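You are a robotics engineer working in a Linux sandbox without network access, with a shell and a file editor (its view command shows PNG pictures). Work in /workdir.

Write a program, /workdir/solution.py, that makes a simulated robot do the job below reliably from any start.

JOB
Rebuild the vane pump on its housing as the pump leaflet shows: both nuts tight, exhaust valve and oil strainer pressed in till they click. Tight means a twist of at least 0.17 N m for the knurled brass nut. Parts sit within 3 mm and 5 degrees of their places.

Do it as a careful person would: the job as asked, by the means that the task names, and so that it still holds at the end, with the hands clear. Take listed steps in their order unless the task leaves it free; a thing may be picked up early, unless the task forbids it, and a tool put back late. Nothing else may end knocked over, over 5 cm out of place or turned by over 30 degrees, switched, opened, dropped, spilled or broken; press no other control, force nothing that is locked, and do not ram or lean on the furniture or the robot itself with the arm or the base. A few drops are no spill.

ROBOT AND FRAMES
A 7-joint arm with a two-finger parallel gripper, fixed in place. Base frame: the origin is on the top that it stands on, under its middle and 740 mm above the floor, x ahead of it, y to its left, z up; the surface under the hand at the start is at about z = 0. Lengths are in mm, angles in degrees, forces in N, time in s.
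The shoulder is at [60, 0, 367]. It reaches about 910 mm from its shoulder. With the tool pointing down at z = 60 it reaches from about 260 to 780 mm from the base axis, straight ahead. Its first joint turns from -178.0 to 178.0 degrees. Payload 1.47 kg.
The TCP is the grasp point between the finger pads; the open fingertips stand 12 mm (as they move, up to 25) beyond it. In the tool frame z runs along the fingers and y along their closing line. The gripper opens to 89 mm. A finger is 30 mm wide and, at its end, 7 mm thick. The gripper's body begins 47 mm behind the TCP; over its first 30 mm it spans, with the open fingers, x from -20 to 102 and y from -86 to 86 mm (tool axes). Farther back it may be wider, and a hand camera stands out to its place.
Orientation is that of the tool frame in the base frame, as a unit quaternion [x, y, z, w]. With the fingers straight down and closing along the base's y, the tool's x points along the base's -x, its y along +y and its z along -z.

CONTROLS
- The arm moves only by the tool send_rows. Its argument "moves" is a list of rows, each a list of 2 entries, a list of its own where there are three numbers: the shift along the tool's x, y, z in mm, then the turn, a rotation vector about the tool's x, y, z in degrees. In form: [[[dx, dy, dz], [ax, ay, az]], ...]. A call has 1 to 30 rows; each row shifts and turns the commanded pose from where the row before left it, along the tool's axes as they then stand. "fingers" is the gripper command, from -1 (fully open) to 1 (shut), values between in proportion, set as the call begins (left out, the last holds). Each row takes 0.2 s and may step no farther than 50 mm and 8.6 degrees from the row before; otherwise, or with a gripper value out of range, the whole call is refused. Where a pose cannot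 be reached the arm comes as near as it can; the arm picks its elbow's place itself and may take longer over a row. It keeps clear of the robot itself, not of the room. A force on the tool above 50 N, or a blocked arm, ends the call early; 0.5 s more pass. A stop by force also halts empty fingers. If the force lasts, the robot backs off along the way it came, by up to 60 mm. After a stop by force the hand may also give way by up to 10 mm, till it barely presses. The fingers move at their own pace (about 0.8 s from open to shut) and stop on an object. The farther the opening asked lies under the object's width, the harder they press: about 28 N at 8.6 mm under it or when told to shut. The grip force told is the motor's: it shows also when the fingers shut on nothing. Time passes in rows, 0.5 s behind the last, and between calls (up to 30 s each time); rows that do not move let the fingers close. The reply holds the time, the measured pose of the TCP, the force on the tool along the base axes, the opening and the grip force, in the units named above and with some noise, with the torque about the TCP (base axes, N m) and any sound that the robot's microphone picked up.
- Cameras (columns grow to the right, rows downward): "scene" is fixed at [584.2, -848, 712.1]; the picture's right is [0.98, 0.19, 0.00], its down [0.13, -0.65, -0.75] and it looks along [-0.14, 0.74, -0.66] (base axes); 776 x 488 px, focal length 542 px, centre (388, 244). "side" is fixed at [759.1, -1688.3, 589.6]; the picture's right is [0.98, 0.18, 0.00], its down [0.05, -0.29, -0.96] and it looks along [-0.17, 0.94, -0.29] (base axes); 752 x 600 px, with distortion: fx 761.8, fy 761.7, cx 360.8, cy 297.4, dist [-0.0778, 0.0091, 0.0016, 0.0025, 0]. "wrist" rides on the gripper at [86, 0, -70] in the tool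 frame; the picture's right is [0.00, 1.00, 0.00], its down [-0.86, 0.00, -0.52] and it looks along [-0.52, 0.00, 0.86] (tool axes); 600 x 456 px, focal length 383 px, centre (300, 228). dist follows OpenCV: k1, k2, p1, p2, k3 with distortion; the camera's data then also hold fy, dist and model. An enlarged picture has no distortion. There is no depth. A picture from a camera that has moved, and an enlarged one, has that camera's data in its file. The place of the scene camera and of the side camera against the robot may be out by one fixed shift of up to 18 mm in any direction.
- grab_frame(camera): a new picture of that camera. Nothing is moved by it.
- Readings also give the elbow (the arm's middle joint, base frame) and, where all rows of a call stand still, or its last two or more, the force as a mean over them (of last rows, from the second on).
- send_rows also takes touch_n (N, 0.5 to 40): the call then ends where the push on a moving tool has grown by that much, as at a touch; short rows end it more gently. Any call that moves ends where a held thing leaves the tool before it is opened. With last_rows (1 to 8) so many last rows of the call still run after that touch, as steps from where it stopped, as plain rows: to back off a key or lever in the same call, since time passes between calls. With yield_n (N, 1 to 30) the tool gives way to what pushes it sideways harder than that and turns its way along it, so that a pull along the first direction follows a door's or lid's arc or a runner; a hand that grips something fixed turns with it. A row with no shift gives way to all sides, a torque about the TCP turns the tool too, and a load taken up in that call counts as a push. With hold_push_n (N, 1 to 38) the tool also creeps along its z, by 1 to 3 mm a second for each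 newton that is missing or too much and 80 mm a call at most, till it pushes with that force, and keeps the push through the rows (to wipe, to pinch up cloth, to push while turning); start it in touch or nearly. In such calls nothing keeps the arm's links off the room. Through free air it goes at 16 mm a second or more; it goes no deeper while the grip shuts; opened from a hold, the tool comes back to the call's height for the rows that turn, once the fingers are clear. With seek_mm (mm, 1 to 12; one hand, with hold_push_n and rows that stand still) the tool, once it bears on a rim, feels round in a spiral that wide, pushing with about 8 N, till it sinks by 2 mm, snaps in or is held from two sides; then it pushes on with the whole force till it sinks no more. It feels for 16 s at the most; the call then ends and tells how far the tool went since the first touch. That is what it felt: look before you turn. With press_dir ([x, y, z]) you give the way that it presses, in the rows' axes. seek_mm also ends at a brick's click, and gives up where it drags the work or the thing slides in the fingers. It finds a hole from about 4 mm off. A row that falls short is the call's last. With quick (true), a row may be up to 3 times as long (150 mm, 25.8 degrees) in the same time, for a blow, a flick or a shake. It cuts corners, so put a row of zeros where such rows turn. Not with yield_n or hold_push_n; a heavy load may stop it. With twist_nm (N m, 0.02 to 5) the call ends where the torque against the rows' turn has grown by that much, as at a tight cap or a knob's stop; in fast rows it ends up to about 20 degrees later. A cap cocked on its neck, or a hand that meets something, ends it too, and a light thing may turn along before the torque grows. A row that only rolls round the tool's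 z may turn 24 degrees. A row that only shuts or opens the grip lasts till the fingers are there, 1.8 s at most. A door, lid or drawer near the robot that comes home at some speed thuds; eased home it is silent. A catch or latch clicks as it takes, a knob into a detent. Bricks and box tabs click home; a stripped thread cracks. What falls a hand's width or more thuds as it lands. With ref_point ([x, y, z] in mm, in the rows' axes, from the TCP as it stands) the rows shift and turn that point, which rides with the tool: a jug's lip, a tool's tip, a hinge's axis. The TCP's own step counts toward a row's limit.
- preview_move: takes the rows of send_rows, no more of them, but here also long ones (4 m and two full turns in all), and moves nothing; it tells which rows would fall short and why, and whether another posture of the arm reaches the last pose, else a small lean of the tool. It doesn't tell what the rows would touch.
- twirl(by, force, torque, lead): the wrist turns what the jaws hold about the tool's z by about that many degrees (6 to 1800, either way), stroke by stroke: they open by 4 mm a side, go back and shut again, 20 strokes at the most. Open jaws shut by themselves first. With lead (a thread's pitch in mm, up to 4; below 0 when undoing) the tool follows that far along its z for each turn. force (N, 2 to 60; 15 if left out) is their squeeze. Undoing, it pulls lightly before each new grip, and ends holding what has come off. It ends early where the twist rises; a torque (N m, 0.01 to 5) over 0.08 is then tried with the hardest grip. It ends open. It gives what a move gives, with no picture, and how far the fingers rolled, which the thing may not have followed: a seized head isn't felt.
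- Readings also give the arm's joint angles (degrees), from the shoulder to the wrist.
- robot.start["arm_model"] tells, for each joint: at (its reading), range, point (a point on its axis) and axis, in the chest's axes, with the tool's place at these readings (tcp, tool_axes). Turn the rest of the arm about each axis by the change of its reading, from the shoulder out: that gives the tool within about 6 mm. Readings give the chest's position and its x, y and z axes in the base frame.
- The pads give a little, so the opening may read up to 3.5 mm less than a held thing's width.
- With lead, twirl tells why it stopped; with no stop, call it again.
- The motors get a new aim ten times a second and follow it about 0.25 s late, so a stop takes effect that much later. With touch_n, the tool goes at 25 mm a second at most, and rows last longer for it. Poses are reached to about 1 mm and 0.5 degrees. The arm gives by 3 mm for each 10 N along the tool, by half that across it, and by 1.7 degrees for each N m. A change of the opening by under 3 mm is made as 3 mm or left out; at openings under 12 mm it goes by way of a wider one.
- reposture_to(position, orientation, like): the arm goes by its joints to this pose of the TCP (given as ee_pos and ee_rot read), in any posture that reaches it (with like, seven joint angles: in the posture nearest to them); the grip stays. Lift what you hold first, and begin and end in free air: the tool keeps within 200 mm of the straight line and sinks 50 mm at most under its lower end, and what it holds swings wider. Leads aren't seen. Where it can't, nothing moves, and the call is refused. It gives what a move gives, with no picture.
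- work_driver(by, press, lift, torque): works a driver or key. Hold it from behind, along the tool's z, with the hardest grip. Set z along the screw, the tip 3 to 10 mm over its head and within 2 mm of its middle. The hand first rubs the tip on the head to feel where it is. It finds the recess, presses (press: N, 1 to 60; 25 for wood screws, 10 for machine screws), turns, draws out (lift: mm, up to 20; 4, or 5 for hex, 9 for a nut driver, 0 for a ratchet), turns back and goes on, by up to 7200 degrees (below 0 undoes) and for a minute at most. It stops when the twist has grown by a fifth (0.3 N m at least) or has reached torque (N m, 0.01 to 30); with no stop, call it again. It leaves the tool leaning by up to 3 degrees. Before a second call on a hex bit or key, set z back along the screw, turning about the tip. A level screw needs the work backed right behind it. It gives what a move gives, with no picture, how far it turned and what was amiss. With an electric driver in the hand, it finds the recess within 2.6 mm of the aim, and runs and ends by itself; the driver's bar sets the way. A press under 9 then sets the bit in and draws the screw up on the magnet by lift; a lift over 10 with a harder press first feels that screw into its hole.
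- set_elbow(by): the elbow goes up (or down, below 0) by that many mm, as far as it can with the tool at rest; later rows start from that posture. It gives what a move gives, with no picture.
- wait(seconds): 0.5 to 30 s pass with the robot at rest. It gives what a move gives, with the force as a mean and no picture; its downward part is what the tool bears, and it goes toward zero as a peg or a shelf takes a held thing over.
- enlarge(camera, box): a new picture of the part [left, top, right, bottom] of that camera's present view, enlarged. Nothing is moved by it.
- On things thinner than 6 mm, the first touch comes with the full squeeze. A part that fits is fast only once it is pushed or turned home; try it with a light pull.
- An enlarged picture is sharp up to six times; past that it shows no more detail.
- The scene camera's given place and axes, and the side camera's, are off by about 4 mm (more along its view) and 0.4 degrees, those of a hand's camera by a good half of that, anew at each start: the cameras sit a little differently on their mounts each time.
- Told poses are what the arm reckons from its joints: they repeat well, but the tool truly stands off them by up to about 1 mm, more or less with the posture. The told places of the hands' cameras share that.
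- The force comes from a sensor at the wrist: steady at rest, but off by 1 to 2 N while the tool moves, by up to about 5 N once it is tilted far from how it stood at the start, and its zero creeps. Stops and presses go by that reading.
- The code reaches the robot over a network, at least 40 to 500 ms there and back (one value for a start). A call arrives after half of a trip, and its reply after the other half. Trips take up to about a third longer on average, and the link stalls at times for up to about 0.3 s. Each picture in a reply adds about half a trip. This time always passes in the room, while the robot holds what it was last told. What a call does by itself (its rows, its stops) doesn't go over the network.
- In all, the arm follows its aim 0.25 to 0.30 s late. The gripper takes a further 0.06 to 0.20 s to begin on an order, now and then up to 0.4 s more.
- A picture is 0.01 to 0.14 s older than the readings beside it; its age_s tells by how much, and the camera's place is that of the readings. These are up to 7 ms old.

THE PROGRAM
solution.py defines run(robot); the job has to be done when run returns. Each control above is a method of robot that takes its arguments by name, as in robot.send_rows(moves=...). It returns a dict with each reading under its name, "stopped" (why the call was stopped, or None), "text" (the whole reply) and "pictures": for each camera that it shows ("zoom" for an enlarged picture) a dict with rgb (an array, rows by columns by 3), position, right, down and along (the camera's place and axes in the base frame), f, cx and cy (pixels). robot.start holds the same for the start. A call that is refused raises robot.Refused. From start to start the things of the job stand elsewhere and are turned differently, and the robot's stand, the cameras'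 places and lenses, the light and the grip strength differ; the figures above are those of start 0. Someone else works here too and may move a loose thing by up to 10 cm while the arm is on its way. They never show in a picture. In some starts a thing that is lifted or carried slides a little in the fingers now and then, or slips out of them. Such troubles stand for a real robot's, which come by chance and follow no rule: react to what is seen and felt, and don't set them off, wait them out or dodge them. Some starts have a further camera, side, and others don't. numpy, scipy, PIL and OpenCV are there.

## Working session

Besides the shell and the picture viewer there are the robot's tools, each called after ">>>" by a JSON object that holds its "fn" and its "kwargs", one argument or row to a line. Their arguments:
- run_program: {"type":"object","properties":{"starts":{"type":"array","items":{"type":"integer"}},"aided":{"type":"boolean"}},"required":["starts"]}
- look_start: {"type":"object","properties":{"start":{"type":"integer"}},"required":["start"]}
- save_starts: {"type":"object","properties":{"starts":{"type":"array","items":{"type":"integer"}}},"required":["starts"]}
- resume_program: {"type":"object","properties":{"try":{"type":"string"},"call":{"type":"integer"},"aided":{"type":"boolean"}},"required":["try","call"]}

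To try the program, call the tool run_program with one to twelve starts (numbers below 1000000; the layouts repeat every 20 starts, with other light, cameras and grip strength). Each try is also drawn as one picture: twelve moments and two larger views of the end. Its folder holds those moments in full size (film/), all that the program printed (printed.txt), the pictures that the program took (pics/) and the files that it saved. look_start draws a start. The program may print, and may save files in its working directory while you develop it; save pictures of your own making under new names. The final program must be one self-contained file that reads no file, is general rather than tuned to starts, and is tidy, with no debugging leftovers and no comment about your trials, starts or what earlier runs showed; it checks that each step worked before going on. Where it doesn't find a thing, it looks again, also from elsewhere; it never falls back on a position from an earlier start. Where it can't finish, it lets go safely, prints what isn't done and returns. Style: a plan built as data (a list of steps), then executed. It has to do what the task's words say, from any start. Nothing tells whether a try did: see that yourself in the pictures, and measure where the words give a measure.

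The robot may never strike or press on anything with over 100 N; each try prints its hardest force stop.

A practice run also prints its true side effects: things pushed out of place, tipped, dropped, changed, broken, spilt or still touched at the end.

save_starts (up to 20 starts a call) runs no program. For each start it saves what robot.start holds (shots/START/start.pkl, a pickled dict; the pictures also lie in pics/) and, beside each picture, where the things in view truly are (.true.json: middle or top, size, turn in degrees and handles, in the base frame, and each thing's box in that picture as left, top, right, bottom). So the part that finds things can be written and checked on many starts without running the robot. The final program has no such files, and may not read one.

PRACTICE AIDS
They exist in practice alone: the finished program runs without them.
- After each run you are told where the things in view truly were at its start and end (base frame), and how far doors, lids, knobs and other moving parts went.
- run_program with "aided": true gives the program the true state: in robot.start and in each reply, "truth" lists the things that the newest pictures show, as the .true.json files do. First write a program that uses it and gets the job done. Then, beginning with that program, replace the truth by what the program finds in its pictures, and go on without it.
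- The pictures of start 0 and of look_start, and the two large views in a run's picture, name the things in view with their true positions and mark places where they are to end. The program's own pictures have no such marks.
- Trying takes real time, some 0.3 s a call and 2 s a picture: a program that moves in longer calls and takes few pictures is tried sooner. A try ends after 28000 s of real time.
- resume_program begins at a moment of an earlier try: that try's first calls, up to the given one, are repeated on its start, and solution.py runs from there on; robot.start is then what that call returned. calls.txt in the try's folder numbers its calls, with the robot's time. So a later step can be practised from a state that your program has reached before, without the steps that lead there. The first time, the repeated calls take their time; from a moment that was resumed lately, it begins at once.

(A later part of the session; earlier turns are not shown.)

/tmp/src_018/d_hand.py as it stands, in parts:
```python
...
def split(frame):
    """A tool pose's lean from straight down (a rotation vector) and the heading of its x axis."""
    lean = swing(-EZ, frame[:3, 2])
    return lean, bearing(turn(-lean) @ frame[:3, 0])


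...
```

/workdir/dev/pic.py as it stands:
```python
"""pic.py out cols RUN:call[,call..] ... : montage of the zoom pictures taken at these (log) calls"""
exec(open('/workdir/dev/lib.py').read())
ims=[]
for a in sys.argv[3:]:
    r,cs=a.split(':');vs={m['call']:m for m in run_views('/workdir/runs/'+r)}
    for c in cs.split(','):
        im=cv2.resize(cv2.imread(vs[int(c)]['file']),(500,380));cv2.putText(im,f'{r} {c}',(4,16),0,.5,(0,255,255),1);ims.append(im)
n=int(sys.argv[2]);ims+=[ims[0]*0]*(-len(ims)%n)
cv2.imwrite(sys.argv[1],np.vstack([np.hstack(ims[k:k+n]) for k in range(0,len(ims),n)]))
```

>>> {"fn": "run_program", "kwargs": {
  "starts": [52,53,43,42,50,51,55,39]
}}

```text
start 52: the program ran to its end; ended at 121 s after 60 calls; force stops 0; side effects: none; picture: runs/019_start52/film.png
truly, at the start (base frame, mm): orange shaft seal middle [596.0, 16.0, 23.0], turned -14.0 degrees; tall slotted rotor middle [167.0, 124.0, 13.0], turned -7.0 degrees; tall stator ring middle [276.0, -48.0, 13.0], turned 37.0 degrees; tall brown vane middle [596.0, 76.0, 25.0], turned 76.0 degrees; tall brown vane middle [634.0, 66.0, 25.0], turned 76.0 degrees; short slotted rotor middle [165.0, 210.0, 8.0], turned 19.0 degrees; short stator ring middle [57.0, 280.0, 8.0], turned -101.0 degrees; short green vane middle [375.0, -28.0, 8.0], turned 92.0 degrees; short green vane middle [398.0, 2.0, 8.0], turned -160.0 degrees; flat middle plate middle [724.0, 196.0, 15.0], turned -8.0 degrees; black end cover middle [556.0, 228.0, 11.0], turned 2.0 degrees; small steel washer middle [664.0, -1.0, 21.0], turned -14.0 degrees; small steel washer middle [723.0, -15.0, 21.0], turned -14.0 degrees; knurled brass nut middle [234.0, 181.0, 8.0], turned 171.0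 degrees; knurled brass nut middle [302.0, 173.0, 8.0], turned -46.0 degrees; red exhaust valve middle [516.0, 50.0, 9.0], turned 140.0 degrees
truly, at the end (base frame, mm): orange shaft seal middle [410.0, 100.0, 31.0], turned 0.0 degrees; tall slotted rotor middle [167.0, 124.0, 13.0], turned -7.0 degrees; tall stator ring middle [276.0, -48.0, 13.0], turned 37.0 degrees; tall brown vane middle [596.0, 76.0, 25.0], turned 76.0 degrees; tall brown vane middle [634.0, 66.0, 25.0], turned 76.0 degrees; short slotted rotor middle [165.0, 210.0, 8.0], turned 19.0 degrees; short stator ring middle [57.0, 280.0, 8.0], turned -101.0 degrees; short green vane middle [375.0, -28.0, 8.0], turned 92.0 degrees; short green vane middle [398.0, 2.0, 8.0], turned -160.0 degrees; flat middle plate middle [724.0, 196.0, 15.0], turned -8.0 degrees; black end cover middle [556.0, 228.0, 11.0], turned 2.0 degrees; small steel washer middle [664.0, -1.0, 21.0], turned -14.0 degrees; small steel washer middle [723.0, -15.0, 21.0], turned -14.0 degrees; knurled brass nut middle [234.0, 181.0, 8.0], turned 171.0 degrees; knurled brass nut middle [302.0, 173.0, 8.0], turned -46.0 degrees; red exhaust valve middle [516.0, 50.0, 9.0], turned 140.0 degrees
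seal ok

start 53: the program ran to its end; ended at 137 s after 87 calls; force stops 0; side effects: none; picture: runs/019_start53/film.png
truly, at the start (base frame, mm): orange shaft seal middle [415.0, -326.0, 23.0], turned -37.0 degrees; tall slotted rotor middle [263.0, 142.0, 13.0], turned -64.0 degrees; tall stator ring middle [237.0, -73.0, 13.0], turned 46.0 degrees; tall brown vane middle [437.0, -270.0, 25.0], turned 53.0 degrees; tall brown vane middle [469.0, -294.0, 25.0], turned 53.0 degrees; short slotted rotor middle [320.0, 243.0, 8.0], turned 20.0 degrees; short stator ring middle [404.0, 42.0, 8.0], turned -37.0 degrees; short green vane middle [489.0, -140.0, 8.0], turned 47.0 degrees; short green vane middle [719.0, -371.0, 8.0], turned -159.0 degrees; flat middle plate middle [695.0, -264.0, 15.0], turned -38.0 degrees; black end cover middle [598.0, -162.0, 11.0], turned -46.0 degrees; small steel washer middle [471.0, -367.0, 21.0], turned -37.0 degrees; small steel washer middle [519.0, -403.0, 21.0], turned -37.0 degrees; knurled brass nut middle [280.0, -168.0, 8.0], turned -154.0 degrees; knurled brass nut middle [316.0, -213.0, 8.0], turned -34.0 degrees; red exhaust valve middle [483.0, -66.0, 8.0], turned 117.0 degrees
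truly, at the end (base frame, mm): orange shaft seal middle [396.0, -113.0, 31.0], turned 36.0 degrees; tall slotted rotor middle [263.0, 142.0, 13.0], turned -64.0 degrees; tall stator ring middle [237.0, -73.0, 13.0], turned 46.0 degrees; tall brown vane middle [437.0, -270.0, 25.0], turned 53.0 degrees; tall brown vane middle [469.0, -294.0, 25.0], turned 53.0 degrees; short slotted rotor middle [320.0, 243.0, 8.0], turned 20.0 degrees; short stator ring middle [404.0, 42.0, 8.0], turned -37.0 degrees; short green vane middle [489.0, -140.0, 8.0], turned 47.0 degrees; short green vane middle [719.0, -371.0, 8.0], turned -159.0 degrees; flat middle plate middle [695.0, -264.0, 15.0], turned -38.0 degrees; black end cover middle [598.0, -162.0, 11.0], turned -46.0 degrees; small steel washer middle [471.0, -367.0, 21.0], turned -37.0 degrees; small steel washer middle [519.0, -403.0, 21.0], turned -37.0 degrees; knurled brass nut middle [280.0, -168.0, 8.0], turned -154.0 degrees; knurled brass nut middle [316.0, -213.0, 8.0], turned -34.0 degrees; red exhaust valve middle [483.0, -66.0, 8.0], turned 117.0 degrees
seal ok

start 43: the program ran to its end; ended at 118 s after 66 calls; force stops 0; side effects: none; picture: runs/019_start43/film.png
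truly, at the start (base frame, mm): orange shaft seal middle [489.0, -235.0, 23.0], turned -61.0 degrees; tall slotted rotor middle [181.0, 72.0, 13.0], turned 110.0 degrees; tall stator ring middle [267.0, -111.0, 13.0], turned -160.0 degrees; tall brown vane middle [532.0, -193.0, 25.0], turned 29.0 degrees; tall brown vane middle [552.0, -228.0, 25.0], turned 29.0 degrees; short slotted rotor middle [328.0, 274.0, 8.0], turned -40.0 degrees; short stator ring middle [390.0, 142.0, 8.0], turned -58.0 degrees; short green vane middle [360.0, -193.0, 8.0], turned -22.0 degrees; short green vane middle [530.0, 31.0, 8.0], turned -6.0 degrees; flat middle plate middle [731.0, -202.0, 15.0], turned -33.0 degrees; black end cover middle [627.0, -92.0, 11.0], turned -34.0 degrees; small steel washer middle [523.0, -296.0, 21.0], turned -61.0 degrees; small steel washer middle [553.0, -348.0, 21.0], turned -61.0 degrees; knurled brass nut middle [376.0, 24.0, 8.0], turned -48.0 degrees; knurled brass nut middle [475.0, 73.0, 8.0], turned -31.0 degrees; red exhaust valve middle [341.0, -3.0, 9.0], turned 103.0 degrees
truly, at the end (base frame, mm): orange shaft seal middle [432.0, -78.0, 31.0], turned -46.0 degrees; tall slotted rotor middle [181.0, 72.0, 13.0], turned 110.0 degrees; tall stator ring middle [267.0, -111.0, 13.0], turned -160.0 degrees; tall brown vane middle [532.0, -193.0, 25.0], turned 29.0 degrees; tall brown vane middle [552.0, -228.0, 25.0], turned 29.0 degrees; short slotted rotor middle [328.0, 274.0, 8.0], turned -40.0 degrees; short stator ring middle [390.0, 142.0, 8.0], turned -58.0 degrees; short green vane middle [360.0, -193.0, 8.0], turned -22.0 degrees; short green vane middle [530.0, 31.0, 8.0], turned -6.0 degrees; flat middle plate middle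 [731.0, -202.0, 15.0], turned -33.0 degrees; black end cover middle [627.0, -92.0, 11.0], turned -34.0 degrees; small steel washer middle [523.0, -296.0, 21.0], turned -61.0 degrees; small steel washer middle [553.0, -348.0, 21.0], turned -61.0 degrees; knurled brass nut middle [376.0, 24.0, 8.0], turned -48.0 degrees; knurled brass nut middle [475.0, 73.0, 8.0], turned -31.0 degrees; red exhaust valve middle [341.0, -3.0, 9.0], turned 103.0 degrees
seal ok

start 42: the program ran to its end; ended at 145 s after 81 calls; force stops 0; side effects: none; picture: runs/019_start42/film.png
truly, at the start (base frame, mm): orange shaft seal middle [570.0, 192.0, 23.0], turned -3.0 degrees; tall slotted rotor middle [323.0, 130.0, 13.0], turned 101.0 degrees; tall stator ring middle [258.0, 229.0, 13.0], turned -12.0 degrees; tall brown vane middle [558.0, 251.0, 25.0], turned 87.0 degrees; tall brown vane middle [598.0, 249.0, 25.0], turned 87.0 degrees; short slotted rotor middle [63.0, 382.0, 8.0], turned -87.0 degrees; short stator ring middle [235.0, 346.0, 8.0], turned 10.0 degrees; short green vane middle [837.0, 198.0, 8.0], turned 145.0 degrees; short green vane middle [480.0, 146.0, 8.0], turned -135.0 degrees; flat middle plate middle [720.0, 406.0, 15.0], turned -5.0 degrees; black end cover middle [572.0, 368.0, 11.0], turned 12.0 degrees; small steel washer middle [640.0, 189.0, 21.0], turned -3.0 degrees; small steel washer middle [700.0, 186.0, 21.0], turned -3.0 degrees; knurled brass nut middle [132.0, 245.0, 8.0], turned 172.0 degrees; knurled brass nut middle [123.0, 383.0, 8.0], turned 96.0 degrees; red exhaust valve middle [438.0, 71.0, 8.0], turned -98.0 degrees
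truly, at the end (base frame, mm): orange shaft seal middle [411.0, 250.0, 31.0], turned 27.0 degrees; tall slotted rotor middle [323.0, 130.0, 13.0], turned 101.0 degrees; tall stator ring middle [258.0, 229.0, 13.0], turned -12.0 degrees; tall brown vane middle [558.0, 251.0, 25.0], turned 87.0 degrees; tall brown vane middle [598.0, 249.0, 25.0], turned 87.0 degrees; short slotted rotor middle [63.0, 382.0, 8.0], turned -87.0 degrees; short stator ring middle [235.0, 346.0, 8.0], turned 10.0 degrees; short green vane middle [837.0, 198.0, 8.0], turned 145.0 degrees; short green vane middle [480.0, 146.0, 8.0], turned -135.0 degrees; flat middle plate middle [720.0, 406.0, 15.0], turned -5.0 degrees; black end cover middle [572.0, 368.0, 11.0], turned 12.0 degrees; small steel washer middle [640.0, 189.0, 21.0], turned -3.0 degrees; small steel washer middle [700.0, 186.0, 21.0], turned -3.0 degrees; knurled brass nut middle [132.0, 245.0, 8.0], turned 172.0 degrees; knurled brass nut middle [123.0, 383.0, 8.0], turned 96.0 degrees; red exhaust valve middle [438.0, 71.0, 8.0], turned -98.0 degrees
seal ok

start 50: the program ran to its end; ended at 401 s after 211 calls; force stops 0; side effects: none; picture: runs/019_start50/film.png
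truly, at the start (base frame, mm): orange shaft seal middle [490.0, -222.0, 23.0], turned -46.0 degrees; tall slotted rotor middle [299.0, 16.0, 13.0], turned 12.0 degrees; tall stator ring middle [329.0, -252.0, 13.0], turned 9.0 degrees; tall brown vane middle [521.0, -171.0, 25.0], turned 44.0 degrees; tall brown vane middle [549.0, -200.0, 25.0], turned 44.0 degrees; short slotted rotor middle [287.0, 259.0, 8.0], turned 56.0 degrees; short stator ring middle [363.0, 126.0, 8.0], turned -40.0 degrees; short green vane middle [450.0, 81.0, 8.0], turned 34.0 degrees; short green vane middle [743.0, -342.0, 8.0], turned 135.0 degrees; flat middle plate middle [765.0, -259.0, 15.0], turned -29.0 degrees; black end cover middle [637.0, -116.0, 11.0], turned -44.0 degrees; small steel washer middle [538.0, -273.0, 21.0], turned -46.0 degrees; small steel washer middle [580.0, -316.0, 21.0], turned -46.0 degrees; knurled brass nut middle [525.0, -28.0, 8.0], turned 70.0 degrees; knurled brass nut middle [401.0, -166.0, 8.0], turned 51.0 degrees; red exhaust valve middle [470.0, -430.0, 8.0], turned -90.0 degrees
truly, at the end (base frame, mm): orange shaft seal middle [432.0, -78.0, 31.0], turned 31.0 degrees; tall slotted rotor middle [299.0, 16.0, 13.0], turned 12.0 degrees; tall stator ring middle [329.0, -252.0, 13.0], turned 9.0 degrees; tall brown vane middle [521.0, -171.0, 25.0], turned 44.0 degrees; tall brown vane middle [549.0, -200.0, 25.0], turned 44.0 degrees; short slotted rotor middle [287.0, 259.0, 8.0], turned 56.0 degrees; short stator ring middle [363.0, 126.0, 8.0], turned -40.0 degrees; short green vane middle [450.0, 81.0, 8.0], turned 34.0 degrees; short green vane middle [743.0, -342.0, 8.0], turned 135.0 degrees; flat middle plate middle [765.0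, -259.0, 15.0], turned -29.0 degrees; black end cover middle [637.0, -116.0, 11.0], turned -44.0 degrees; small steel washer middle [538.0, -273.0, 21.0], turned -46.0 degrees; small steel washer middle [580.0, -316.0, 21.0], turned -46.0 degrees; knurled brass nut middle [525.0, -28.0, 8.0], turned 70.0 degrees; knurled brass nut middle [401.0, -166.0, 8.0], turned 51.0 degrees; red exhaust valve middle [470.0, -430.0, 8.0], turned -90.0 degrees
Trying again: the shaft seal does not go in.
seal ok

start 51: the program ran to its end; ended at 637 s after 357 calls; force stops 0; side effects: none; picture: runs/019_start51/film.png
truly, at the start (base frame, mm): orange shaft seal middle [556.0, 197.0, 23.0], turned 0.0 degrees; tall slotted rotor middle [179.0, 161.0, 13.0], turned 16.0 degrees; tall stator ring middle [338.0, 106.0, 13.0], turned -94.0 degrees; tall brown vane middle [541.0, 255.0, 25.0], turned 90.0 degrees; tall brown vane middle [581.0, 255.0, 25.0], turned 90.0 degrees; short slotted rotor middle [72.0, 299.0, 8.0], turned 180.0 degrees; short stator ring middle [336.0, 363.0, 8.0], turned 36.0 degrees; short green vane middle [473.0, 102.0, 8.0], turned -53.0 degrees; short green vane middle [664.0, 123.0, 8.0], turned -87.0 degrees; flat middle plate middle [712.0, 390.0, 15.0], turned 15.0 degrees; black end cover middle [558.0, 377.0, 11.0], turned -3.0 degrees; small steel washer middle [626.0, 197.0, 21.0], turned 0.0 degrees; small steel washer middle [686.0, 198.0, 21.0], turned 0.0 degrees; knurled brass nut middle [180.0, 264.0, 8.0], turned 58.0 degrees; knurled brass nut middle [460.0, 371.0, 8.0], turned 75.0 degrees; red exhaust valve middle [517.0, 104.0, 9.0], turned 133.0 degrees
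truly, at the end (base frame, mm): orange shaft seal middle [411.0, 250.0, 31.0], turned 75.0 degrees; tall slotted rotor middle [179.0, 161.0, 13.0], turned 16.0 degrees; tall stator ring middle [338.0, 106.0, 13.0], turned -94.0 degrees; tall brown vane middle [541.0, 255.0, 25.0], turned 90.0 degrees; tall brown vane middle [581.0, 255.0, 25.0], turned 90.0 degrees; short slotted rotor middle [72.0, 299.0, 8.0], turned 180.0 degrees; short stator ring middle [336.0, 363.0, 8.0], turned 36.0 degrees; short green vane middle [473.0, 102.0, 8.0], turned -53.0 degrees; short green vane middle [664.0, 123.0, 8.0], turned -87.0 degrees; flat middle plate middle [712.0, 390.0, 15.0], turned 15.0 degrees; black end cover middle [558.0, 377.0, 11.0], turned -3.0 degrees; small steel washer middle [626.0, 197.0, 21.0], turned 0.0 degrees; small steel washer middle [686.0, 198.0, 21.0], turned 0.0 degrees; knurled brass nut middle [180.0, 264.0, 8.0], turned 58.0 degrees; knurled brass nut middle [460.0, 371.0, 8.0], turned 75.0 degrees; red exhaust valve middle [517.0, 104.0, 9.0], turned 133.0 degrees
Trying again: the shaft seal does not go in.
Trying again: the fingers did not close on the shaft seal as they should.
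Trying again: the shaft seal does not go in.
seal ok

start 55: the program ran to its end; ended at 446 s after 203 calls; force stops 0; side effects: none; picture: runs/019_start55/film.png
truly, at the start (base frame, mm): orange shaft seal middle [509.0, -239.0, 23.0], turned -45.0 degrees; tall slotted rotor middle [299.0, -184.0, 13.0], turned -177.0 degrees; tall stator ring middle [227.0, -62.0, 13.0], turned -151.0 degrees; tall brown vane middle [540.0, -188.0, 25.0], turned 45.0 degrees; tall brown vane middle [568.0, -216.0, 25.0], turned 45.0 degrees; short slotted rotor middle [303.0, 273.0, 8.0], turned -32.0 degrees; short stator ring middle [363.0, 99.0, 8.0], turned 5.0 degrees; short green vane middle [723.0, -372.0, 8.0], turned -136.0 degrees; short green vane middle [530.0, 32.0, 8.0], turned -30.0 degrees; flat middle plate middle [782.0, -219.0, 15.0], turned -56.0 degrees; black end cover middle [602.0, -70.0, 11.0], turned 127.0 degrees; small steel washer middle [559.0, -289.0, 21.0], turned -45.0 degrees; small steel washer middle [601.0, -332.0, 21.0], turned -45.0 degrees; knurled brass nut middle [396.0, -235.0, 8.0], turned 108.0 degrees; knurled brass nut middle [470.0, 28.0, 8.0], turned 149.0 degrees; red exhaust valve middle [678.0, -175.0, 9.0], turned 177.0 degrees
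truly, at the end (base frame, mm): orange shaft seal middle [432.0, -78.0, 31.0], turned 30.0 degrees; tall slotted rotor middle [299.0, -184.0, 13.0], turned -177.0 degrees; tall stator ring middle [227.0, -62.0, 13.0], turned -151.0 degrees; tall brown vane middle [540.0, -188.0, 25.0], turned 45.0 degrees; tall brown vane middle [568.0, -216.0, 25.0], turned 45.0 degrees; short slotted rotor middle [303.0, 273.0, 8.0], turned -32.0 degrees; short stator ring middle [363.0, 99.0, 8.0], turned 5.0 degrees; short green vane middle [723.0, -372.0, 8.0], turned -136.0 degrees; short green vane middle [530.0, 32.0, 8.0], turned -30.0 degrees; flat middle plate middle [782.0, -219.0, 15.0], turned -56.0 degrees; black end cover middle [602.0, -70.0, 11.0], turned 127.0 degrees; small steel washer middle [559.0, -289.0, 21.0], turned -45.0 degrees; small steel washer middle [601.0, -332.0, 21.0], turned -45.0 degrees; knurled brass nut middle [396.0, -235.0, 8.0], turned 108.0 degrees; knurled brass nut middle [470.0, 28.0, 8.0], turned 149.0 degrees; red exhaust valve middle [678.0, -175.0, 9.0], turned 177.0 degrees
Trying again: the shaft seal does not go in.
seal ok

start 39: the program ran to its end; ended at 359 s after 215 calls; force stops 0; side effects: none; picture: runs/019_start39/film.png
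truly, at the start (base frame, mm): orange shaft seal middle [185.0, -415.0, 23.0], turned -90.0 degrees; tall slotted rotor middle [104.0, -253.0, 13.0], turned 170.0 degrees; tall stator ring middle [202.0, -18.0, 13.0], turned 93.0 degrees; tall brown vane middle [242.0, -400.0, 25.0], turned 0.0 degrees; tall brown vane middle [243.0, -440.0, 25.0], turned 0.0 degrees; short slotted rotor middle [341.0, 91.0, 8.0], turned 110.0 degrees; short stator ring middle [361.0, -74.0, 8.0], turned 34.0 degrees; short green vane middle [287.0, -170.0, 8.0], turned -26.0 degrees; short green vane middle [147.0, -313.0, 8.0], turned -42.0 degrees; flat middle plate middle [375.0, -608.0, 15.0], turned -83.0 degrees; black end cover middle [351.0, -417.0, 11.0], turned -76.0 degrees; small steel washer middle [185.0, -485.0, 21.0], turned -90.0 degrees; small steel washer middle [185.0, -545.0, 21.0], turned -90.0 degrees; knurled brass nut middle [386.0, -304.0, 8.0], turned -177.0 degrees; knurled brass nut middle [171.0, -204.0, 8.0], turned -50.0 degrees; red exhaust valve middle [488.0, -488.0, 9.0], turned 73.0 degrees
truly, at the end (base frame, mm): orange shaft seal middle [250.0, -260.0, 31.0], turned 13.0 degrees; tall slotted rotor middle [104.0, -253.0, 13.0], turned 170.0 degrees; tall stator ring middle [202.0, -18.0, 13.0], turned 93.0 degrees; tall brown vane middle [242.0, -400.0, 25.0], turned 0.0 degrees; tall brown vane middle [243.0, -440.0, 25.0], turned 0.0 degrees; short slotted rotor middle [341.0, 91.0, 8.0], turned 110.0 degrees; short stator ring middle [361.0, -74.0, 8.0], turned 34.0 degrees; short green vane middle [287.0, -170.0, 8.0], turned -26.0 degrees; short green vane middle [147.0, -313.0, 8.0], turned -42.0 degrees; flat middle plate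 middle [375.0, -608.0, 15.0], turned -83.0 degrees; black end cover middle [351.0, -417.0, 11.0], turned -76.0 degrees; small steel washer middle [185.0, -485.0, 21.0], turned -90.0 degrees; small steel washer middle [185.0, -545.0, 21.0], turned -90.0 degrees; knurled brass nut middle [386.0, -304.0, 8.0], turned -177.0 degrees; knurled brass nut middle [171.0, -204.0, 8.0], turned -50.0 degrees; red exhaust valve middle [488.0, -488.0, 9.0], turned 73.0 degrees
Trying again: the shaft seal does not go in.
Trying again: the fingers did not close on the shaft seal as they should.
seal ok
```

```bash
cd /workdir && for r in 52 53 43 42 50 51 55 39; do echo "== $r $(grep -c DETOUR runs/019_start$r/log.txt)"; awk '/===== shaft seal/{f=1} f&&/    peck/{n++;l=$0;next} f&&/gripped|lower|remedy|down|TROUBLE|held/{if(n){sub(/.*peck/,"",l);printf("   (%d pecks, last %s)",n,l)};n=0;$1="";$2="";print}' runs/019_start$r/log.txt | tr -s ' ' | cut -c1-130 | head -22; done
```

```text
== 52 0
 gripped 24.0 23.8 [ 0.1 -0.3 0. ] err [ 0.06 -0.18 0.41]
 held [-0.23 0.02 -0.21] [-0. -0.01 -0. ] 0.94
 lower [ 0.09 0.19 45.76] [-0.4 0.3 0.3] True
 (1 pecks, last [ 0.06 -0. 1.5 ] [0.1 0. 0.2]) remedy peck 54.76 [0.1 0. 0.2]
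 down -0.24 [-0.41 0.39 -0.24] [-0.2 0.2 -0.1]
== 53 1
 gripped 17.6 7.5 [-1.1 0.4 2.6] err [ 0.26 0.01 -0.51]
 held [0.26 0. 0.11] [ 0. 0. -0.] 0.26
 lower [ 0.49 -0.25 46.57] [-0.2 -0.2 0.1] True
 (2 pecks, last [-0.17 -0.14 0.9 ] [ 0.2 -0.1 -0.1]) remedy peck 56.17 [ 0.2 -0.1 -0.1]
 (1 pecks, last [ 0.2 -0.16 0.7 ] [ 0. -0.1 -0.5]) remedy peck 46.87 [ 0. -0.1 -0.5]
 down -0.33 [-0.11 -0.55 -0.33] [ 0. -0.1 -0.4]
== 43 0
 gripped 24.8 22.7 [ 0.1 0. -0.1] err [ 0.2 0.13 -0.17]
 held [-0.15 0.11 0.06] [ 0. 0. -0.] 0.87
 lower [-0.1 -0.14 45.82] [ 0. -0.1 0.4] True
 (4 pecks, last [-0.7 -0.03 1.3 ] [-0.1 -0.2 0.2]) remedy peck 55.02 [-0.1 -0.2 0.2]
 down 0.12 [-0.7 -0.24 0.12] [-0.3 -0.2 0.2]
== 42 1
 gripped 18.9 8.6 [-0.8 -0.3 2.5] err [ 0.25 0.2 -0.7 ]
 held [0.05 0.01 0.04] [ 0. 0. -0.] 0.23
 lower [0.13 0.22 0.22] [ 0.1 -0.1 0.2] False
 down 0.22 [0.13 0.22 0.22] [ 0.1 -0.1 0.2]
== 50 1
 gripped 16.6 8.9 [-1.3 0.9 5.1] err [0.14 0.29 0.1 ]
 held [0.38 0.01 0.12] [-0. -0. -0.] 0.15
 lower [ 0.1 -0.01 46.06] [ 0.4 -0.1 0.4] True
 (16 pecks, last [ 0.73 -1.61 -1. ] [-2. 0.4 5.3]) remedy peck 57.46 [ 0.3 0.1 -0.4]
 (16 pecks, last [ 0.71 -1.7 -1. ] [-1.9 0.9 5. ]) remedy peck 57.26 [ 0.1 0.4 -0.4]
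 held [0.55 0.01 0.42] [-0. 0.01 0. ] 0.98
 remedy measure_hold 56.18 [ 0.2 0.4 -0.1]
 (16 pecks, last [ 1.03 -2.41 -0.3 ] [-1.9 0.9 5.3]) remedy peck 56.78 [ 0. 0.5 -0.2]
 (16 pecks, last [-0. -0.48 -0.3 ] [-3.4 -1. 2.6]) remedy peck 55.98 [ 0. -0.1 -3.5]
 (16 pecks, last [ 1.04 -2. -0.4 ] [-1.7 1.3 5.2]) remedy peck 57.08 [ 0.2 0.7 -0.5]
 held [-0.42 0.01 -0.15] [-0. -0.01 -0. ] 1.0
 remedy measure_hold 55.58 [0. 0.8 0. ]
 down 45.08 [ 0.38 0.27 45.35] [0. 0.7 0.1]
 TROUBLE the shaft seal does not go in
 held [ 0.02 0.01 -0. ] [-0. -0.02 -0. ] 0.92
 lower [0.67 0.29 2.88] [-0.2 0. 0. ] True
 gripped 16.6 9.2 [-0.7 0.2 3.1] err [ 0.38 0.13 -0.3 ]
 held [ 0.11 -0.01 0.06] [0. 0. 0.] 0.25
 lower [ 0.18 -0.46 -0.3 ] [ 0.1 -0.2 0.3] False
 down -0.3 [ 0.18 -0.46 -0.3 ] [ 0.1 -0.2 0.3]
== 51 1
 gripped 18.5 8.2 [-0.8 -1.2 4.7] err [ 0.36 -0.58 -0.71]
 held [-0.25 0. -0.05] [-0. 0. 0.] 0.2
 lower [-0.34 0.05 45.97] [-0.1 0.4 -0.1] True
 (16 pecks, last [ 1.29 -0.32 0.3 ] [-2.5 -0.4 1.7]) remedy peck 56.27 [ 1.7 2.3 -4.4]
 (16 pecks, last [ 2.11 -0.54 -0.9 ] [-1.7 -0.6 5.1]) remedy peck 56.77 [-0.2 0.1 0.2]
 held [-0.77 0.06 0.12] [-0. 0.03 -0. ] 0.98
 remedy measure_hold 56.02 [-0.2 0.2 0.2]
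 (16 pecks, last [ 2.52 -0.65 -0.9 ] [-1.8 -1.1 4.7]) remedy peck 56.72 [-0.4 0.1 -0.1]
 (16 pecks, last [ 1.12 -0.42 -0.2 ] [-2.9 -1.6 2. ]) remedy peck 56.12 [-0.2 0.2 -3.6]
 (16 pecks, last [ 1.88 -1.14 -0.7 ] [-2.3 -0.9 5. ]) remedy peck 56.92 [-0.2 0.5 -0.1]
 held [-0.14 -0. 0.08] [-0. 0. 0.] 0.99
 remedy measure_hold 56.85 [-0.4 0.4 0. ]
 down 46.35 [-0.73 0.78 46.55] [-0.6 0.5 0.2]
 TROUBLE the shaft seal does not go in
 held [-0.03 0.01 0.07] [-0. -0. 0.] 0.96
 lower [0.11 0.37 2.59] [-0.1 0. 0.2] True
 gripped 15.1 0.0 [-0.6 1.8 3.6] err [ 0.32 1.24 -0.69]
 TROUBLE the fingers did not close on the shaft seal as they should
 gripped 18.0 7.6 [-0.6 0.5 4.9] err [ 0.79 -0.3 -0.43]
 held [0.32 0.01 0.13] [-0. 0. -0.] 0.17
 lower [-0.38 -0.23 46.48] [-0.2 -0.2 -1.5] True
 (16 pecks, last [ 1.2 -0.41 -0.6 ] [-0.7 -0.3 3.1]) remedy peck 58.57 [-0.2 -0.1 0.3]
== 55 1
 gripped 17.7 8.0 [-1.2 0.5 4.8] err [-0.06 -0.17 -0.67]
 held [-0.69 0. -0.2 ] [-0. 0. -0.] 0.32
 lower [ 0.35 0.47 45.27] [ 0.1 -0.4 0.2] True
 (4 pecks, last [-0.21 0.76 0.9 ] [-0.6 -0.2 0. ]) remedy peck 54.87 [-0.6 -0.2 0. ]
 (16 pecks, last [ 0.88 -1.3 -0.8 ] [-1.8 0.6 5.4]) remedy peck 55.87 [ 0.4 -0.1 0.1]
 held [-0.57 -0.07 -0.51] [-0. -0.03 -0. ] 0.99
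 remedy measure_hold 55.48 [0. 0.1 0.4]
 (16 pecks, last [ 1.97 -2.22 -0.6 ] [-1.9 0.1 5. ]) remedy peck 55.98 [ 0.1 -0.5 -0.2]
 (16 pecks, last [ 1.41 -1.24 -0.8 ] [-2.3 0.1 5.5]) remedy peck 55.98 [-0.2 -0.3 -0.2]
 (16 pecks, last [ 1.44 -1.14 -1.2 ] [-2.1 0. 5.1]) remedy peck 55.88 [-0.2 -0.6 -0.6]
 held [-0.01 -0.02 -0.28] [-0. -0.03 -0. ] 0.97
 remedy measure_hold 55.52 [ 0.1 -0.6 0.1]
 down 45.02 [ 0.29 0.19 44.23] [ 0. -0.3 0.4]
 TROUBLE the shaft seal does not go in
 held [ 0.09 -0.01 -0.08] [-0. -0.02 -0. ] 0.91
 lower [0.73 0.06 3.89] [ 0.5 -0.3 0.5] True
 gripped 17.1 6.8 [0.1 0.8 4.1] err [ 0.84 -0.47 -0.33]
 held [-0.2 -0.01 -0.03] [-0. 0. 0.] 0.28
 lower [ 0.32 -0.49 8.95] [ 0.2 -0.3 0.6] True
 (1 pecks, last [0.77 0.19 1.2 ] [ 0.3 -0.1 0.8]) remedy peck 18.25 [ 0.3 -0.1 0.8]
 down 0.15 [-0.18 0.41 0.15] [ 0.5 -0.3 0.4]
== 39 1
 gripped 18.0 7.5 [-0.3 0.9 3.8] err [-0.06 -0.19 -0.61]
 held [0.06 0. 0.02] [0. 0. 0.] 0.16
 lower [-0.18 -0.3 45.15] [-0.1 0.1 0. ] True
 (1 pecks, last [0.32 0.58 1.3 ] [0.1 0. 0. ]) remedy peck 54.35 [0.1 0. 0. ]
 (16 pecks, last [ 0.15 -1.51 -1.1 ] [-1.4 1.5 5.9]) remedy peck 54.35 [-0.2 -0.1 0.1]
 held [-1.18 -0.11 -0.36] [-0. 0. -0.] 0.76
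 remedy measure_hold 54.11 [-0.3 0. 0.3]
 (16 pecks, last [-0.13 -2.82 -0.7 ] [-1.3 1.1 6.1]) remedy peck 54.91 [-0.1 0. 0. ]
 (16 pecks, last [ 0.01 -1.47 -0.8 ] [-1. 0.7 4.2]) remedy peck 54.51 [-0.2 -0.3 -0.1]
 (16 pecks, last [-0.11 -1.66 -0.8 ] [-1.4 1.6 6.1]) remedy peck 54.51 [-0.2 -0.1 0.1]
 held [-0.27 -0.08 -0.09] [-0. 0. -0.] 0.69
 remedy measure_hold 53.65 [-0.3 -0.2 0.4]
 down 43.15 [ 0.18 0.53 42.7 ] [-0.2 -0.2 0.5]
 TROUBLE the shaft seal does not go in
 held [ 0.06 -0.1 0. ] [-0. -0. -0.] 0.6
 lower [-0.07 0.09 3.54] [-0.1 0.1 0. ] True
 gripped 14.7 0.1 [0.3 0.6 3.5] err [ 0.53 -0.62 -0.67]
 TROUBLE the fingers did not close on the shaft seal as they should
 gripped 18.0 7.1 [-0.4 0. 2.3] err [ 0.36 -0.38 -0.42]
 held [0.08 0.01 0.06] [-0. 0. -0.] 0.19
 lower [ 0.48 -0.37 46.86] [ 0.2 -0.1 0.3] True
 (4 pecks, last [0.62 0.32 1.3 ] [0. 0. 0.]) remedy peck 56.05 [0. 0. 0.]
```

```bash
cd /workdir && for r in 50 51 55; do echo == $r; n=$(awk '/===== shaft seal/{f=1} f&&/lower/{print substr($1,2);exit}' runs/019_start$r/log.txt); awk -v n=$n '$1>=n-1 && $1<=n+14' runs/019_start$r/rcalls.txt | sed 's/send_rows {[^}]*}//; s/\[[^]]*\] *\(stopped.*\)\?$//' | cut -c1-110; done; n=$(awk '/===== shaft seal/{f=1} f&&/remedy measure/{print substr($1,2);exit}' runs/019_start50/log.txt); m=$(awk '/===== shaft seal/{f=1} f&&/remedy measure/{print substr($1,2);exit}' runs/019_start39/log.txt); python3 dev/pic.py v/m.png 2 019_start50:$n 019_start39:$m
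```

```text
== 50
60  [430.6, -77.3, 118.5] [0.2, 0.1, 0.4] [-0.02, 0.02, -0.02] 16.6 8.6 
61  [431.2, -77.8, 109.2] [0.6, 0.0, 0.8] [-0.02, 0.04, 0.0] 24.1 26.7 
62  [431.1, -77.7, 109.4] [-1.0, 0.6, 2.7] [-0.02, 0.06, -0.02] 24.1 27.3 
63  [431.1, -77.7, 109.4] [-1.0, 0.6, 2.8] [-0.02, 0.08, -0.01] 24.1 26.1 
64  [431.1, -77.7, 109.4] [-1.2, 0.4, 2.9] [0.02, 0.06, -0.02] 24.1 27.4 
65  [431.1, -77.8, 109.4] [-0.5, 1.0, 2.9] [0.01, 0.07, -0.01] 24.1 27.1 
66  [431.1, -77.8, 109.3] [-1.0, 1.1, 2.9] [0.01, 0.1, 0.0] 24.1 27.2 
67  [431.0, -77.7, 109.4] [0.7, -2.4, 2.3] [-0.06, 0.03, -0.01] 24.1 27.3 
68  [430.6, -77.1, 109.5] [-0.2, 3.0, 2.9] [0.07, 0.07, 0.0] 24.1 27.3 
69  [431.5, -77.7, 109.4] [-2.7, 0.2, 2.8] [-0.02, 0.15, -0.02] 24.1 27.4 
70  [431.3, -77.7, 109.4] [2.9, -0.4, 1.3] [-0.01, -0.02, -0.01] 24.1 26.7 
71  [430.7, -77.9, 109.3] [-2.0, 2.5, 3.6] [0.06, 0.1, -0.01] 24.1 27.5 
72  [430.9, -77.7, 109.3] [-2.8, -2.5, 2.0] [-0.08, 0.12, -0.02] 24.1 27.8 
73  [430.8, -77.7, 109.4] [1.0, 2.7, 2.1] [0.03, 0.03, -0.02] 24.1 27.6 
74  [431.6, -77.9, 109.5] [-3.4, 1.6, 3.5] [0.02, 0.13, -0.01] 24.1 27.4 
75  [431.5, -77.8, 109.5] [0.3, -2.4, 1.9] [-0.07, 0.05, -0.01] 24.1 27.0 
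== 51
61  [409.9, 250.8, 119.1] [-0.2, -0.8, 0.7] [0.11, -0.04, -0.01] 18.0 8.1 
62  [409.0, 250.9, 109.0] [-0.3, -0.4, 0.6] [0.07, -0.04, 0.0] 24.0 25.5 
63  [409.5, 251.2, 108.8] [0.1, -0.3, 1.9] [0.07, -0.02, -0.02] 24.0 27.9 
64  [408.9, 250.8, 109.1] [-1.1, -0.7, 3.2] [0.05, -0.08, -0.02] 24.0 28.0 
65  [410.2, 251.6, 108.9] [-0.2, -1.2, 2.6] [0.08, -0.02, 0.0] 24.0 27.6 
66  [409.7, 251.1, 108.9] [1.8, 1.0, 2.7] [0.11, -0.07, -0.01] 24.0 27.9 
67  [409.3, 250.8, 108.8] [-1.9, -2.2, 4.5] [0.08, -0.02, -0.01] 24.0 27.9 
68  [409.3, 250.9, 108.8] [-1.2, -4.2, 3.8] [0.0, -0.02, 0.01] 24.0 27.7 
69  [409.2, 250.8, 108.8] [1.4, 0.5, 2.5] [0.12, -0.06, 0.01] 24.0 27.4 
70  [409.3, 250.9, 108.8] [-2.8, -2.8, 4.0] [0.06, -0.01, 0.0] 24.0 28.1 
71  [409.2, 251.0, 108.8] [-0.3, -3.8, 2.3] [0.02, -0.05, 0.01] 24.0 27.3 
72  [409.3, 250.9, 108.8] [-3.5, -0.1, 2.7] [0.12, 0.01, 0.0] 24.0 27.4 
73  [409.8, 251.5, 108.6] [-2.3, -3.6, 2.6] [0.03, -0.04, 0.0] 24.0 28.1 
74  [409.0, 250.9, 108.8] [1.4, 1.0, 2.6] [0.07, -0.05, -0.01] 24.0 27.9 
75  [409.2, 250.9, 108.8] [-3.7, -0.1, 4.4] [0.07, 0.06, -0.01] 24.0 28.0 
76  [409.0, 251.0, 108.8] [0.0, -3.0, 2.5] [-0.03, -0.07, -0.02] 24.0 28.2 
== 55
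62  [431.1, -78.3, 118.6] [-0.3, -0.2, -0.4] [0.02, -0.03, 0.01] 17.1 7.8 
63  [431.6, -77.1, 108.2] [-0.2, -0.6, -0.2] [0.08, -0.02, 0.01] 24.0 27.4 
64  [431.6, -77.4, 107.5] [-0.3, -0.5, 1.1] [0.01, -0.01, -0.01] 24.0 28.0 
65  [431.8, -78.1, 108.3] [-1.0, -0.1, 2.1] [-0.01, 0.01, 0.0] 24.0 27.8 
66  [432.3, -76.9, 108.4] [-0.8, 0.0, 1.8] [0.03, 0.03, 0.0] 24.0 28.4 
67  [430.9, -78.0, 107.3] [-0.9, -0.4, -0.4] [0.07, -0.07, 0.01] 24.0 28.0 
68  [430.9, -78.0, 107.3] [-0.7, -0.4, -0.3] [0.05, -0.08, 0.02] 24.0 27.6 
69  [431.0, -77.9, 107.5] [-0.3, -0.8, 1.9] [0.03, 0.0, 0.01] 24.0 27.8 
70  [431.0, -77.9, 107.5] [-1.1, -0.2, 2.1] [0.02, 0.0, 0.01] 24.0 28.3 
71  [431.0, -77.7, 107.5] [-1.7, -2.5, 1.9] [-0.04, 0.02, 0.01] 24.0 27.9 
72  [431.0, -77.6, 107.6] [-1.8, -0.2, 1.8] [0.0, 0.01, 0.01] 24.0 27.6 
73  [431.6, -77.5, 107.7] [-2.9, 0.4, 2.2] [-0.01, 0.12, 0.01] 24.0 28.1 
74  [431.6, -76.7, 108.2] [-0.8, -0.7, 3.7] [0.09, 0.03, 0.0] 24.0 28.0 
75  [431.0, -78.1, 107.6] [-1.2, 0.1, 2.4] [0.07, 0.01, 0.0] 24.0 27.5 
76  [431.3, -78.0, 107.6] [-3.0, -2.2, 2.7] [0.02, 0.09, -0.01] 24.0 28.1 
77  [430.3, -77.2, 107.3] [-1.0, 0.1, 2.3] [-0.02, 0.03, -0.01] 24.0 27.7 
```

View /workdir/v/m.png

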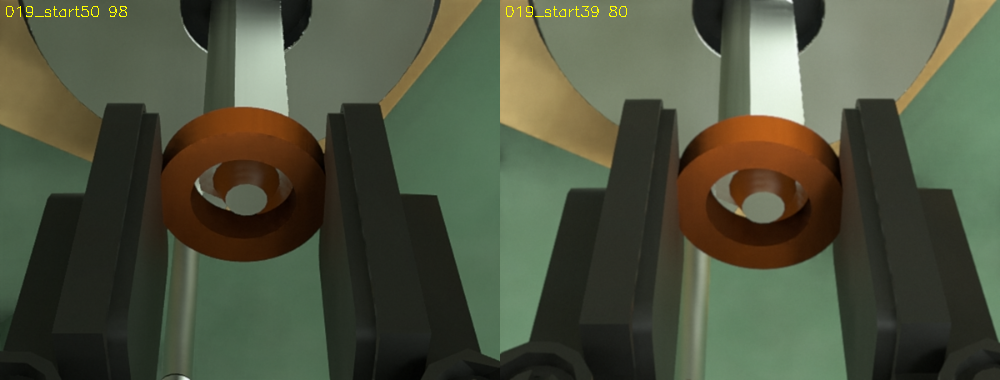

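```bash
cd /workdir; cat > solution.py <<'E'
import numpy as np
def run(robot):
    z=[[0,0,0],[0,0,0]]
    def p(t,r): print(t,r['ee_pos'],r['wrist_force'],r['opening'],r['grasp_force'],r['stopped'],[l for l in r['text'].split('\n') if 'heard' in l])
    def op(w): p(w,robot.send_rows(moves=[z]*6,fingers=1-2*w/88.9))
    def pic(): robot.enlarge(camera='wrist',box=[184,200,415,375])
    p('start',robot.start);pic()
    op(28);pic()
    for d in ((0,2.5,0),(0,-5,0),(0,2.5,0)): p('mv',robot.send_rows(moves=[[[x/3 for x in d],[0,0,0]]]*3+[z]*2))
    pic();op(15)
E
```

```text
(no output)
```

>>> {"fn": "resume_program", "kwargs": {
  "try": "019_start50",
  "call": 64
}}

```text
start 50: the program ran to its end; ended at 120 s after 8 calls; force stops 0; side effects: vp seal is still touched; picture: runs/020_start50/film.png
truly, at the start (base frame, mm): orange shaft seal middle [490.0, -222.0, 23.0], turned -46.0 degrees; tall slotted rotor middle [299.0, 16.0, 13.0], turned 12.0 degrees; tall stator ring middle [329.0, -252.0, 13.0], turned 9.0 degrees; tall brown vane middle [521.0, -171.0, 25.0], turned 44.0 degrees; tall brown vane middle [549.0, -200.0, 25.0], turned 44.0 degrees; short slotted rotor middle [287.0, 259.0, 8.0], turned 56.0 degrees; short stator ring middle [363.0, 126.0, 8.0], turned -40.0 degrees; short green vane middle [450.0, 81.0, 8.0], turned 34.0 degrees; short green vane middle [743.0, -342.0, 8.0], turned 135.0 degrees; flat middle plate middle [765.0, -259.0, 15.0], turned -29.0 degrees; black end cover middle [637.0, -116.0, 11.0], turned -44.0 degrees; small steel washer middle [538.0, -273.0, 21.0], turned -46.0 degrees; small steel washer middle [580.0, -316.0, 21.0], turned -46.0 degrees; knurled brass nut middle [525.0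, -28.0, 8.0], turned 70.0 degrees; knurled brass nut middle [401.0, -166.0, 8.0], turned 51.0 degrees; red exhaust valve middle [470.0, -430.0, 8.0], turned -90.0 degrees
truly, at the end (base frame, mm): orange shaft seal middle [432.0, -78.0, 86.0], turned 0.0 degrees; tall slotted rotor middle [299.0, 16.0, 13.0], turned 12.0 degrees; tall stator ring middle [329.0, -252.0, 13.0], turned 9.0 degrees; tall brown vane middle [521.0, -171.0, 25.0], turned 44.0 degrees; tall brown vane middle [549.0, -200.0, 25.0], turned 44.0 degrees; short slotted rotor middle [287.0, 259.0, 8.0], turned 56.0 degrees; short stator ring middle [363.0, 126.0, 8.0], turned -40.0 degrees; short green vane middle [450.0, 81.0, 8.0], turned 34.0 degrees; short green vane middle [743.0, -342.0, 8.0], turned 135.0 degrees; flat middle plate middle [765.0, -259.0, 15.0], turned -29.0 degrees; black end cover middle [637.0, -116.0, 11.0], turned -44.0 degrees; small steel washer middle [538.0, -273.0, 21.0], turned -46.0 degrees; small steel washer middle [580.0, -316.0, 21.0], turned -46.0 degrees; knurled brass nut middle [525.0, -28.0, 8.0], turned 70.0 degrees; knurled brass nut middle [401.0, -166.0, 8.0], turned 51.0 degrees; red exhaust valve middle [470.0, -430.0, 8.0], turned -90.0 degrees
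start [431.3, -77.5, 109.6] [-1.2, 0.4, 2.9] 24.1 27.3 None []
28 [431.1, -77.8, 108.5] [0.3, 0.2, 0.1] 28.1 0.1 None []
mv [431.0, -79.3, 108.3] [0.3, 0.3, 0.1] 28.1 0.1 None []
mv [431.7, -75.3, 108.4] [-1.4, -1.5, 0.2] 28.5 0.9 None []
mv [431.5, -76.8, 108.2] [0.6, 0.2, 0.2] 28.1 0.0 None []
15 [431.3, -77.2, 108.2] [-0.3, -2.2, 0.2] 24.1 22.9 None []
```

>>> {"fn": "resume_program", "kwargs": {
  "try": "019_start55",
  "call": 70
}}

```text
start 55: the program ran to its end; ended at 158 s after 8 calls; force stops 0; side effects: vp seal is still touched; picture: runs/021_start55/film.png
truly, at the start (base frame, mm): orange shaft seal middle [509.0, -239.0, 23.0], turned -45.0 degrees; tall slotted rotor middle [299.0, -184.0, 13.0], turned -177.0 degrees; tall stator ring middle [227.0, -62.0, 13.0], turned -151.0 degrees; tall brown vane middle [540.0, -188.0, 25.0], turned 45.0 degrees; tall brown vane middle [568.0, -216.0, 25.0], turned 45.0 degrees; short slotted rotor middle [303.0, 273.0, 8.0], turned -32.0 degrees; short stator ring middle [363.0, 99.0, 8.0], turned 5.0 degrees; short green vane middle [723.0, -372.0, 8.0], turned -136.0 degrees; short green vane middle [530.0, 32.0, 8.0], turned -30.0 degrees; flat middle plate middle [782.0, -219.0, 15.0], turned -56.0 degrees; black end cover middle [602.0, -70.0, 11.0], turned 127.0 degrees; small steel washer middle [559.0, -289.0, 21.0], turned -45.0 degrees; small steel washer middle [601.0, -332.0, 21.0], turned -45.0 degrees; knurled brass nut middle [396.0, -235.0, 8.0], turned 108.0 degrees; knurled brass nut middle [470.0, 28.0, 8.0], turned 149.0 degrees; red exhaust valve middle [678.0, -175.0, 9.0], turned 177.0 degrees
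truly, at the end (base frame, mm): orange shaft seal middle [431.0, -78.0, 86.0], turned 0.0 degrees; tall slotted rotor middle [299.0, -184.0, 13.0], turned -177.0 degrees; tall stator ring middle [227.0, -62.0, 13.0], turned -151.0 degrees; tall brown vane middle [540.0, -188.0, 25.0], turned 45.0 degrees; tall brown vane middle [568.0, -216.0, 25.0], turned 45.0 degrees; short slotted rotor middle [303.0, 273.0, 8.0], turned -32.0 degrees; short stator ring middle [363.0, 99.0, 8.0], turned 5.0 degrees; short green vane middle [723.0, -372.0, 8.0], turned -136.0 degrees; short green vane middle [530.0, 32.0, 8.0], turned -30.0 degrees; flat middle plate middle [782.0, -219.0, 15.0], turned -56.0 degrees; black end cover middle [602.0, -70.0, 11.0], turned 127.0 degrees; small steel washer middle [559.0, -289.0, 21.0], turned -45.0 degrees; small steel washer middle [601.0, -332.0, 21.0], turned -45.0 degrees; knurled brass nut middle [396.0, -235.0, 8.0], turned 108.0 degrees; knurled brass nut middle [470.0, 28.0, 8.0], turned 149.0 degrees; red exhaust valve middle [678.0, -175.0, 9.0], turned 177.0 degrees
start [431.2, -77.9, 107.4] [-1.1, -0.2, 2.1] 24.0 27.0 None []
28 [431.0, -77.7, 106.5] [-0.1, 0.0, -0.5] 28.5 0.0 None []
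mv [430.9, -80.1, 106.3] [-0.3, 0.1, -0.2] 28.5 0.2 None []
mv [431.4, -75.6, 106.4] [0.2, -1.0, -0.5] 28.5 0.0 None []
mv [431.2, -77.3, 106.2] [0.1, -0.6, -0.5] 28.5 0.1 None []
15 [431.1, -77.4, 106.2] [-0.1, -0.6, -0.4] 24.0 27.7 None []
```

```bash
cd /workdir && cat > solution.py <<'E'
import numpy as np
def run(robot):
    z=[[0,0,0],[0,0,0]]
    def p(t,r): print(t,r['ee_pos'],r['wrist_force'],r['moment'][2]);return r
    r=p('start',robot.start)
    for i in range(12):
        d=float(np.clip(0.25*(3.5-r['wrist_force'][2]),-1,1))
        r=p(4*i+4,robot.send_rows(moves=[[[0,0,d/2],[0,0,2]]]*2+[z]))
E
```

```text
(no output)
```

>>> {"fn": "resume_program", "kwargs": {
  "try": "019_start50",
  "call": 64
}}

```text
start 50: the program ran to its end; ended at 126 s after 12 calls; force stops 0; side effects: vp seal is still touched; picture: runs/022_start50/film.png
truly, at the start (base frame, mm): orange shaft seal middle [490.0, -222.0, 23.0], turned -46.0 degrees; tall slotted rotor middle [299.0, 16.0, 13.0], turned 12.0 degrees; tall stator ring middle [329.0, -252.0, 13.0], turned 9.0 degrees; tall brown vane middle [521.0, -171.0, 25.0], turned 44.0 degrees; tall brown vane middle [549.0, -200.0, 25.0], turned 44.0 degrees; short slotted rotor middle [287.0, 259.0, 8.0], turned 56.0 degrees; short stator ring middle [363.0, 126.0, 8.0], turned -40.0 degrees; short green vane middle [450.0, 81.0, 8.0], turned 34.0 degrees; short green vane middle [743.0, -342.0, 8.0], turned 135.0 degrees; flat middle plate middle [765.0, -259.0, 15.0], turned -29.0 degrees; black end cover middle [637.0, -116.0, 11.0], turned -44.0 degrees; small steel washer middle [538.0, -273.0, 21.0], turned -46.0 degrees; small steel washer middle [580.0, -316.0, 21.0],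 turned -46.0 degrees; knurled brass nut middle [525.0, -28.0, 8.0], turned 70.0 degrees; knurled brass nut middle [401.0, -166.0, 8.0], turned 51.0 degrees; red exhaust valve middle [470.0, -430.0, 8.0], turned -90.0 degrees
truly, at the end (base frame, mm): orange shaft seal middle [432.0, -78.0, 77.0], turned -48.0 degrees; tall slotted rotor middle [299.0, 16.0, 13.0], turned 12.0 degrees; tall stator ring middle [329.0, -252.0, 13.0], turned 9.0 degrees; tall brown vane middle [521.0, -171.0, 25.0], turned 44.0 degrees; tall brown vane middle [549.0, -200.0, 25.0], turned 44.0 degrees; short slotted rotor middle [287.0, 259.0, 8.0], turned 56.0 degrees; short stator ring middle [363.0, 126.0, 8.0], turned -40.0 degrees; short green vane middle [450.0, 81.0, 8.0], turned 34.0 degrees; short green vane middle [743.0, -342.0, 8.0], turned 135.0 degrees; flat middle plate middle [765.0, -259.0, 15.0], turned -29.0 degrees; black end cover middle [637.0, -116.0, 11.0], turned -44.0 degrees; small steel washer middle [538.0, -273.0, 21.0], turned -46.0 degrees; small steel washer middle [580.0, -316.0, 21.0], turned -46.0 degrees; knurled brass nut middle [525.0, -28.0, 8.0], turned 70.0 degrees; knurled brass nut middle [401.0, -166.0, 8.0], turned 51.0 degrees; red exhaust valve middle [470.0, -430.0, 8.0], turned -90.0 degrees
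start [431.3, -77.5, 109.6] [-1.2, 0.4, 2.9] -0.02
4 [431.7, -77.4, 109.5] [-0.5, 0.2, 2.9] 0.03
8 [431.7, -77.7, 109.2] [-0.8, -0.8, 4.6] 0.02
12 [431.5, -77.4, 107.7] [0.1, -0.2, 0.2] 0.0
16 [431.5, -77.5, 107.5] [0.4, 0.0, 0.3] -0.02
20 [431.6, -77.5, 106.8] [0.4, 0.0, 0.2] -0.01
24 [431.5, -77.3, 105.6] [0.4, 0.4, 0.1] -0.01
28 [431.5, -77.6, 105.2] [0.3, 0.2, 0.1] 0.0
32 [431.8, -77.3, 103.9] [0.4, 0.1, 0.2] -0.01
36 [431.9, -77.6, 102.6] [0.3, 0.1, 0.1] -0.01
40 [431.8, -77.6, 102.6] [0.3, 0.3, 0.2] -0.02
44 [431.6, -77.4, 101.3] [0.5, 0.1, 0.2] -0.01
48 [431.4, -77.4, 100.3] [0.5, 0.1, 0.3] -0.01
```

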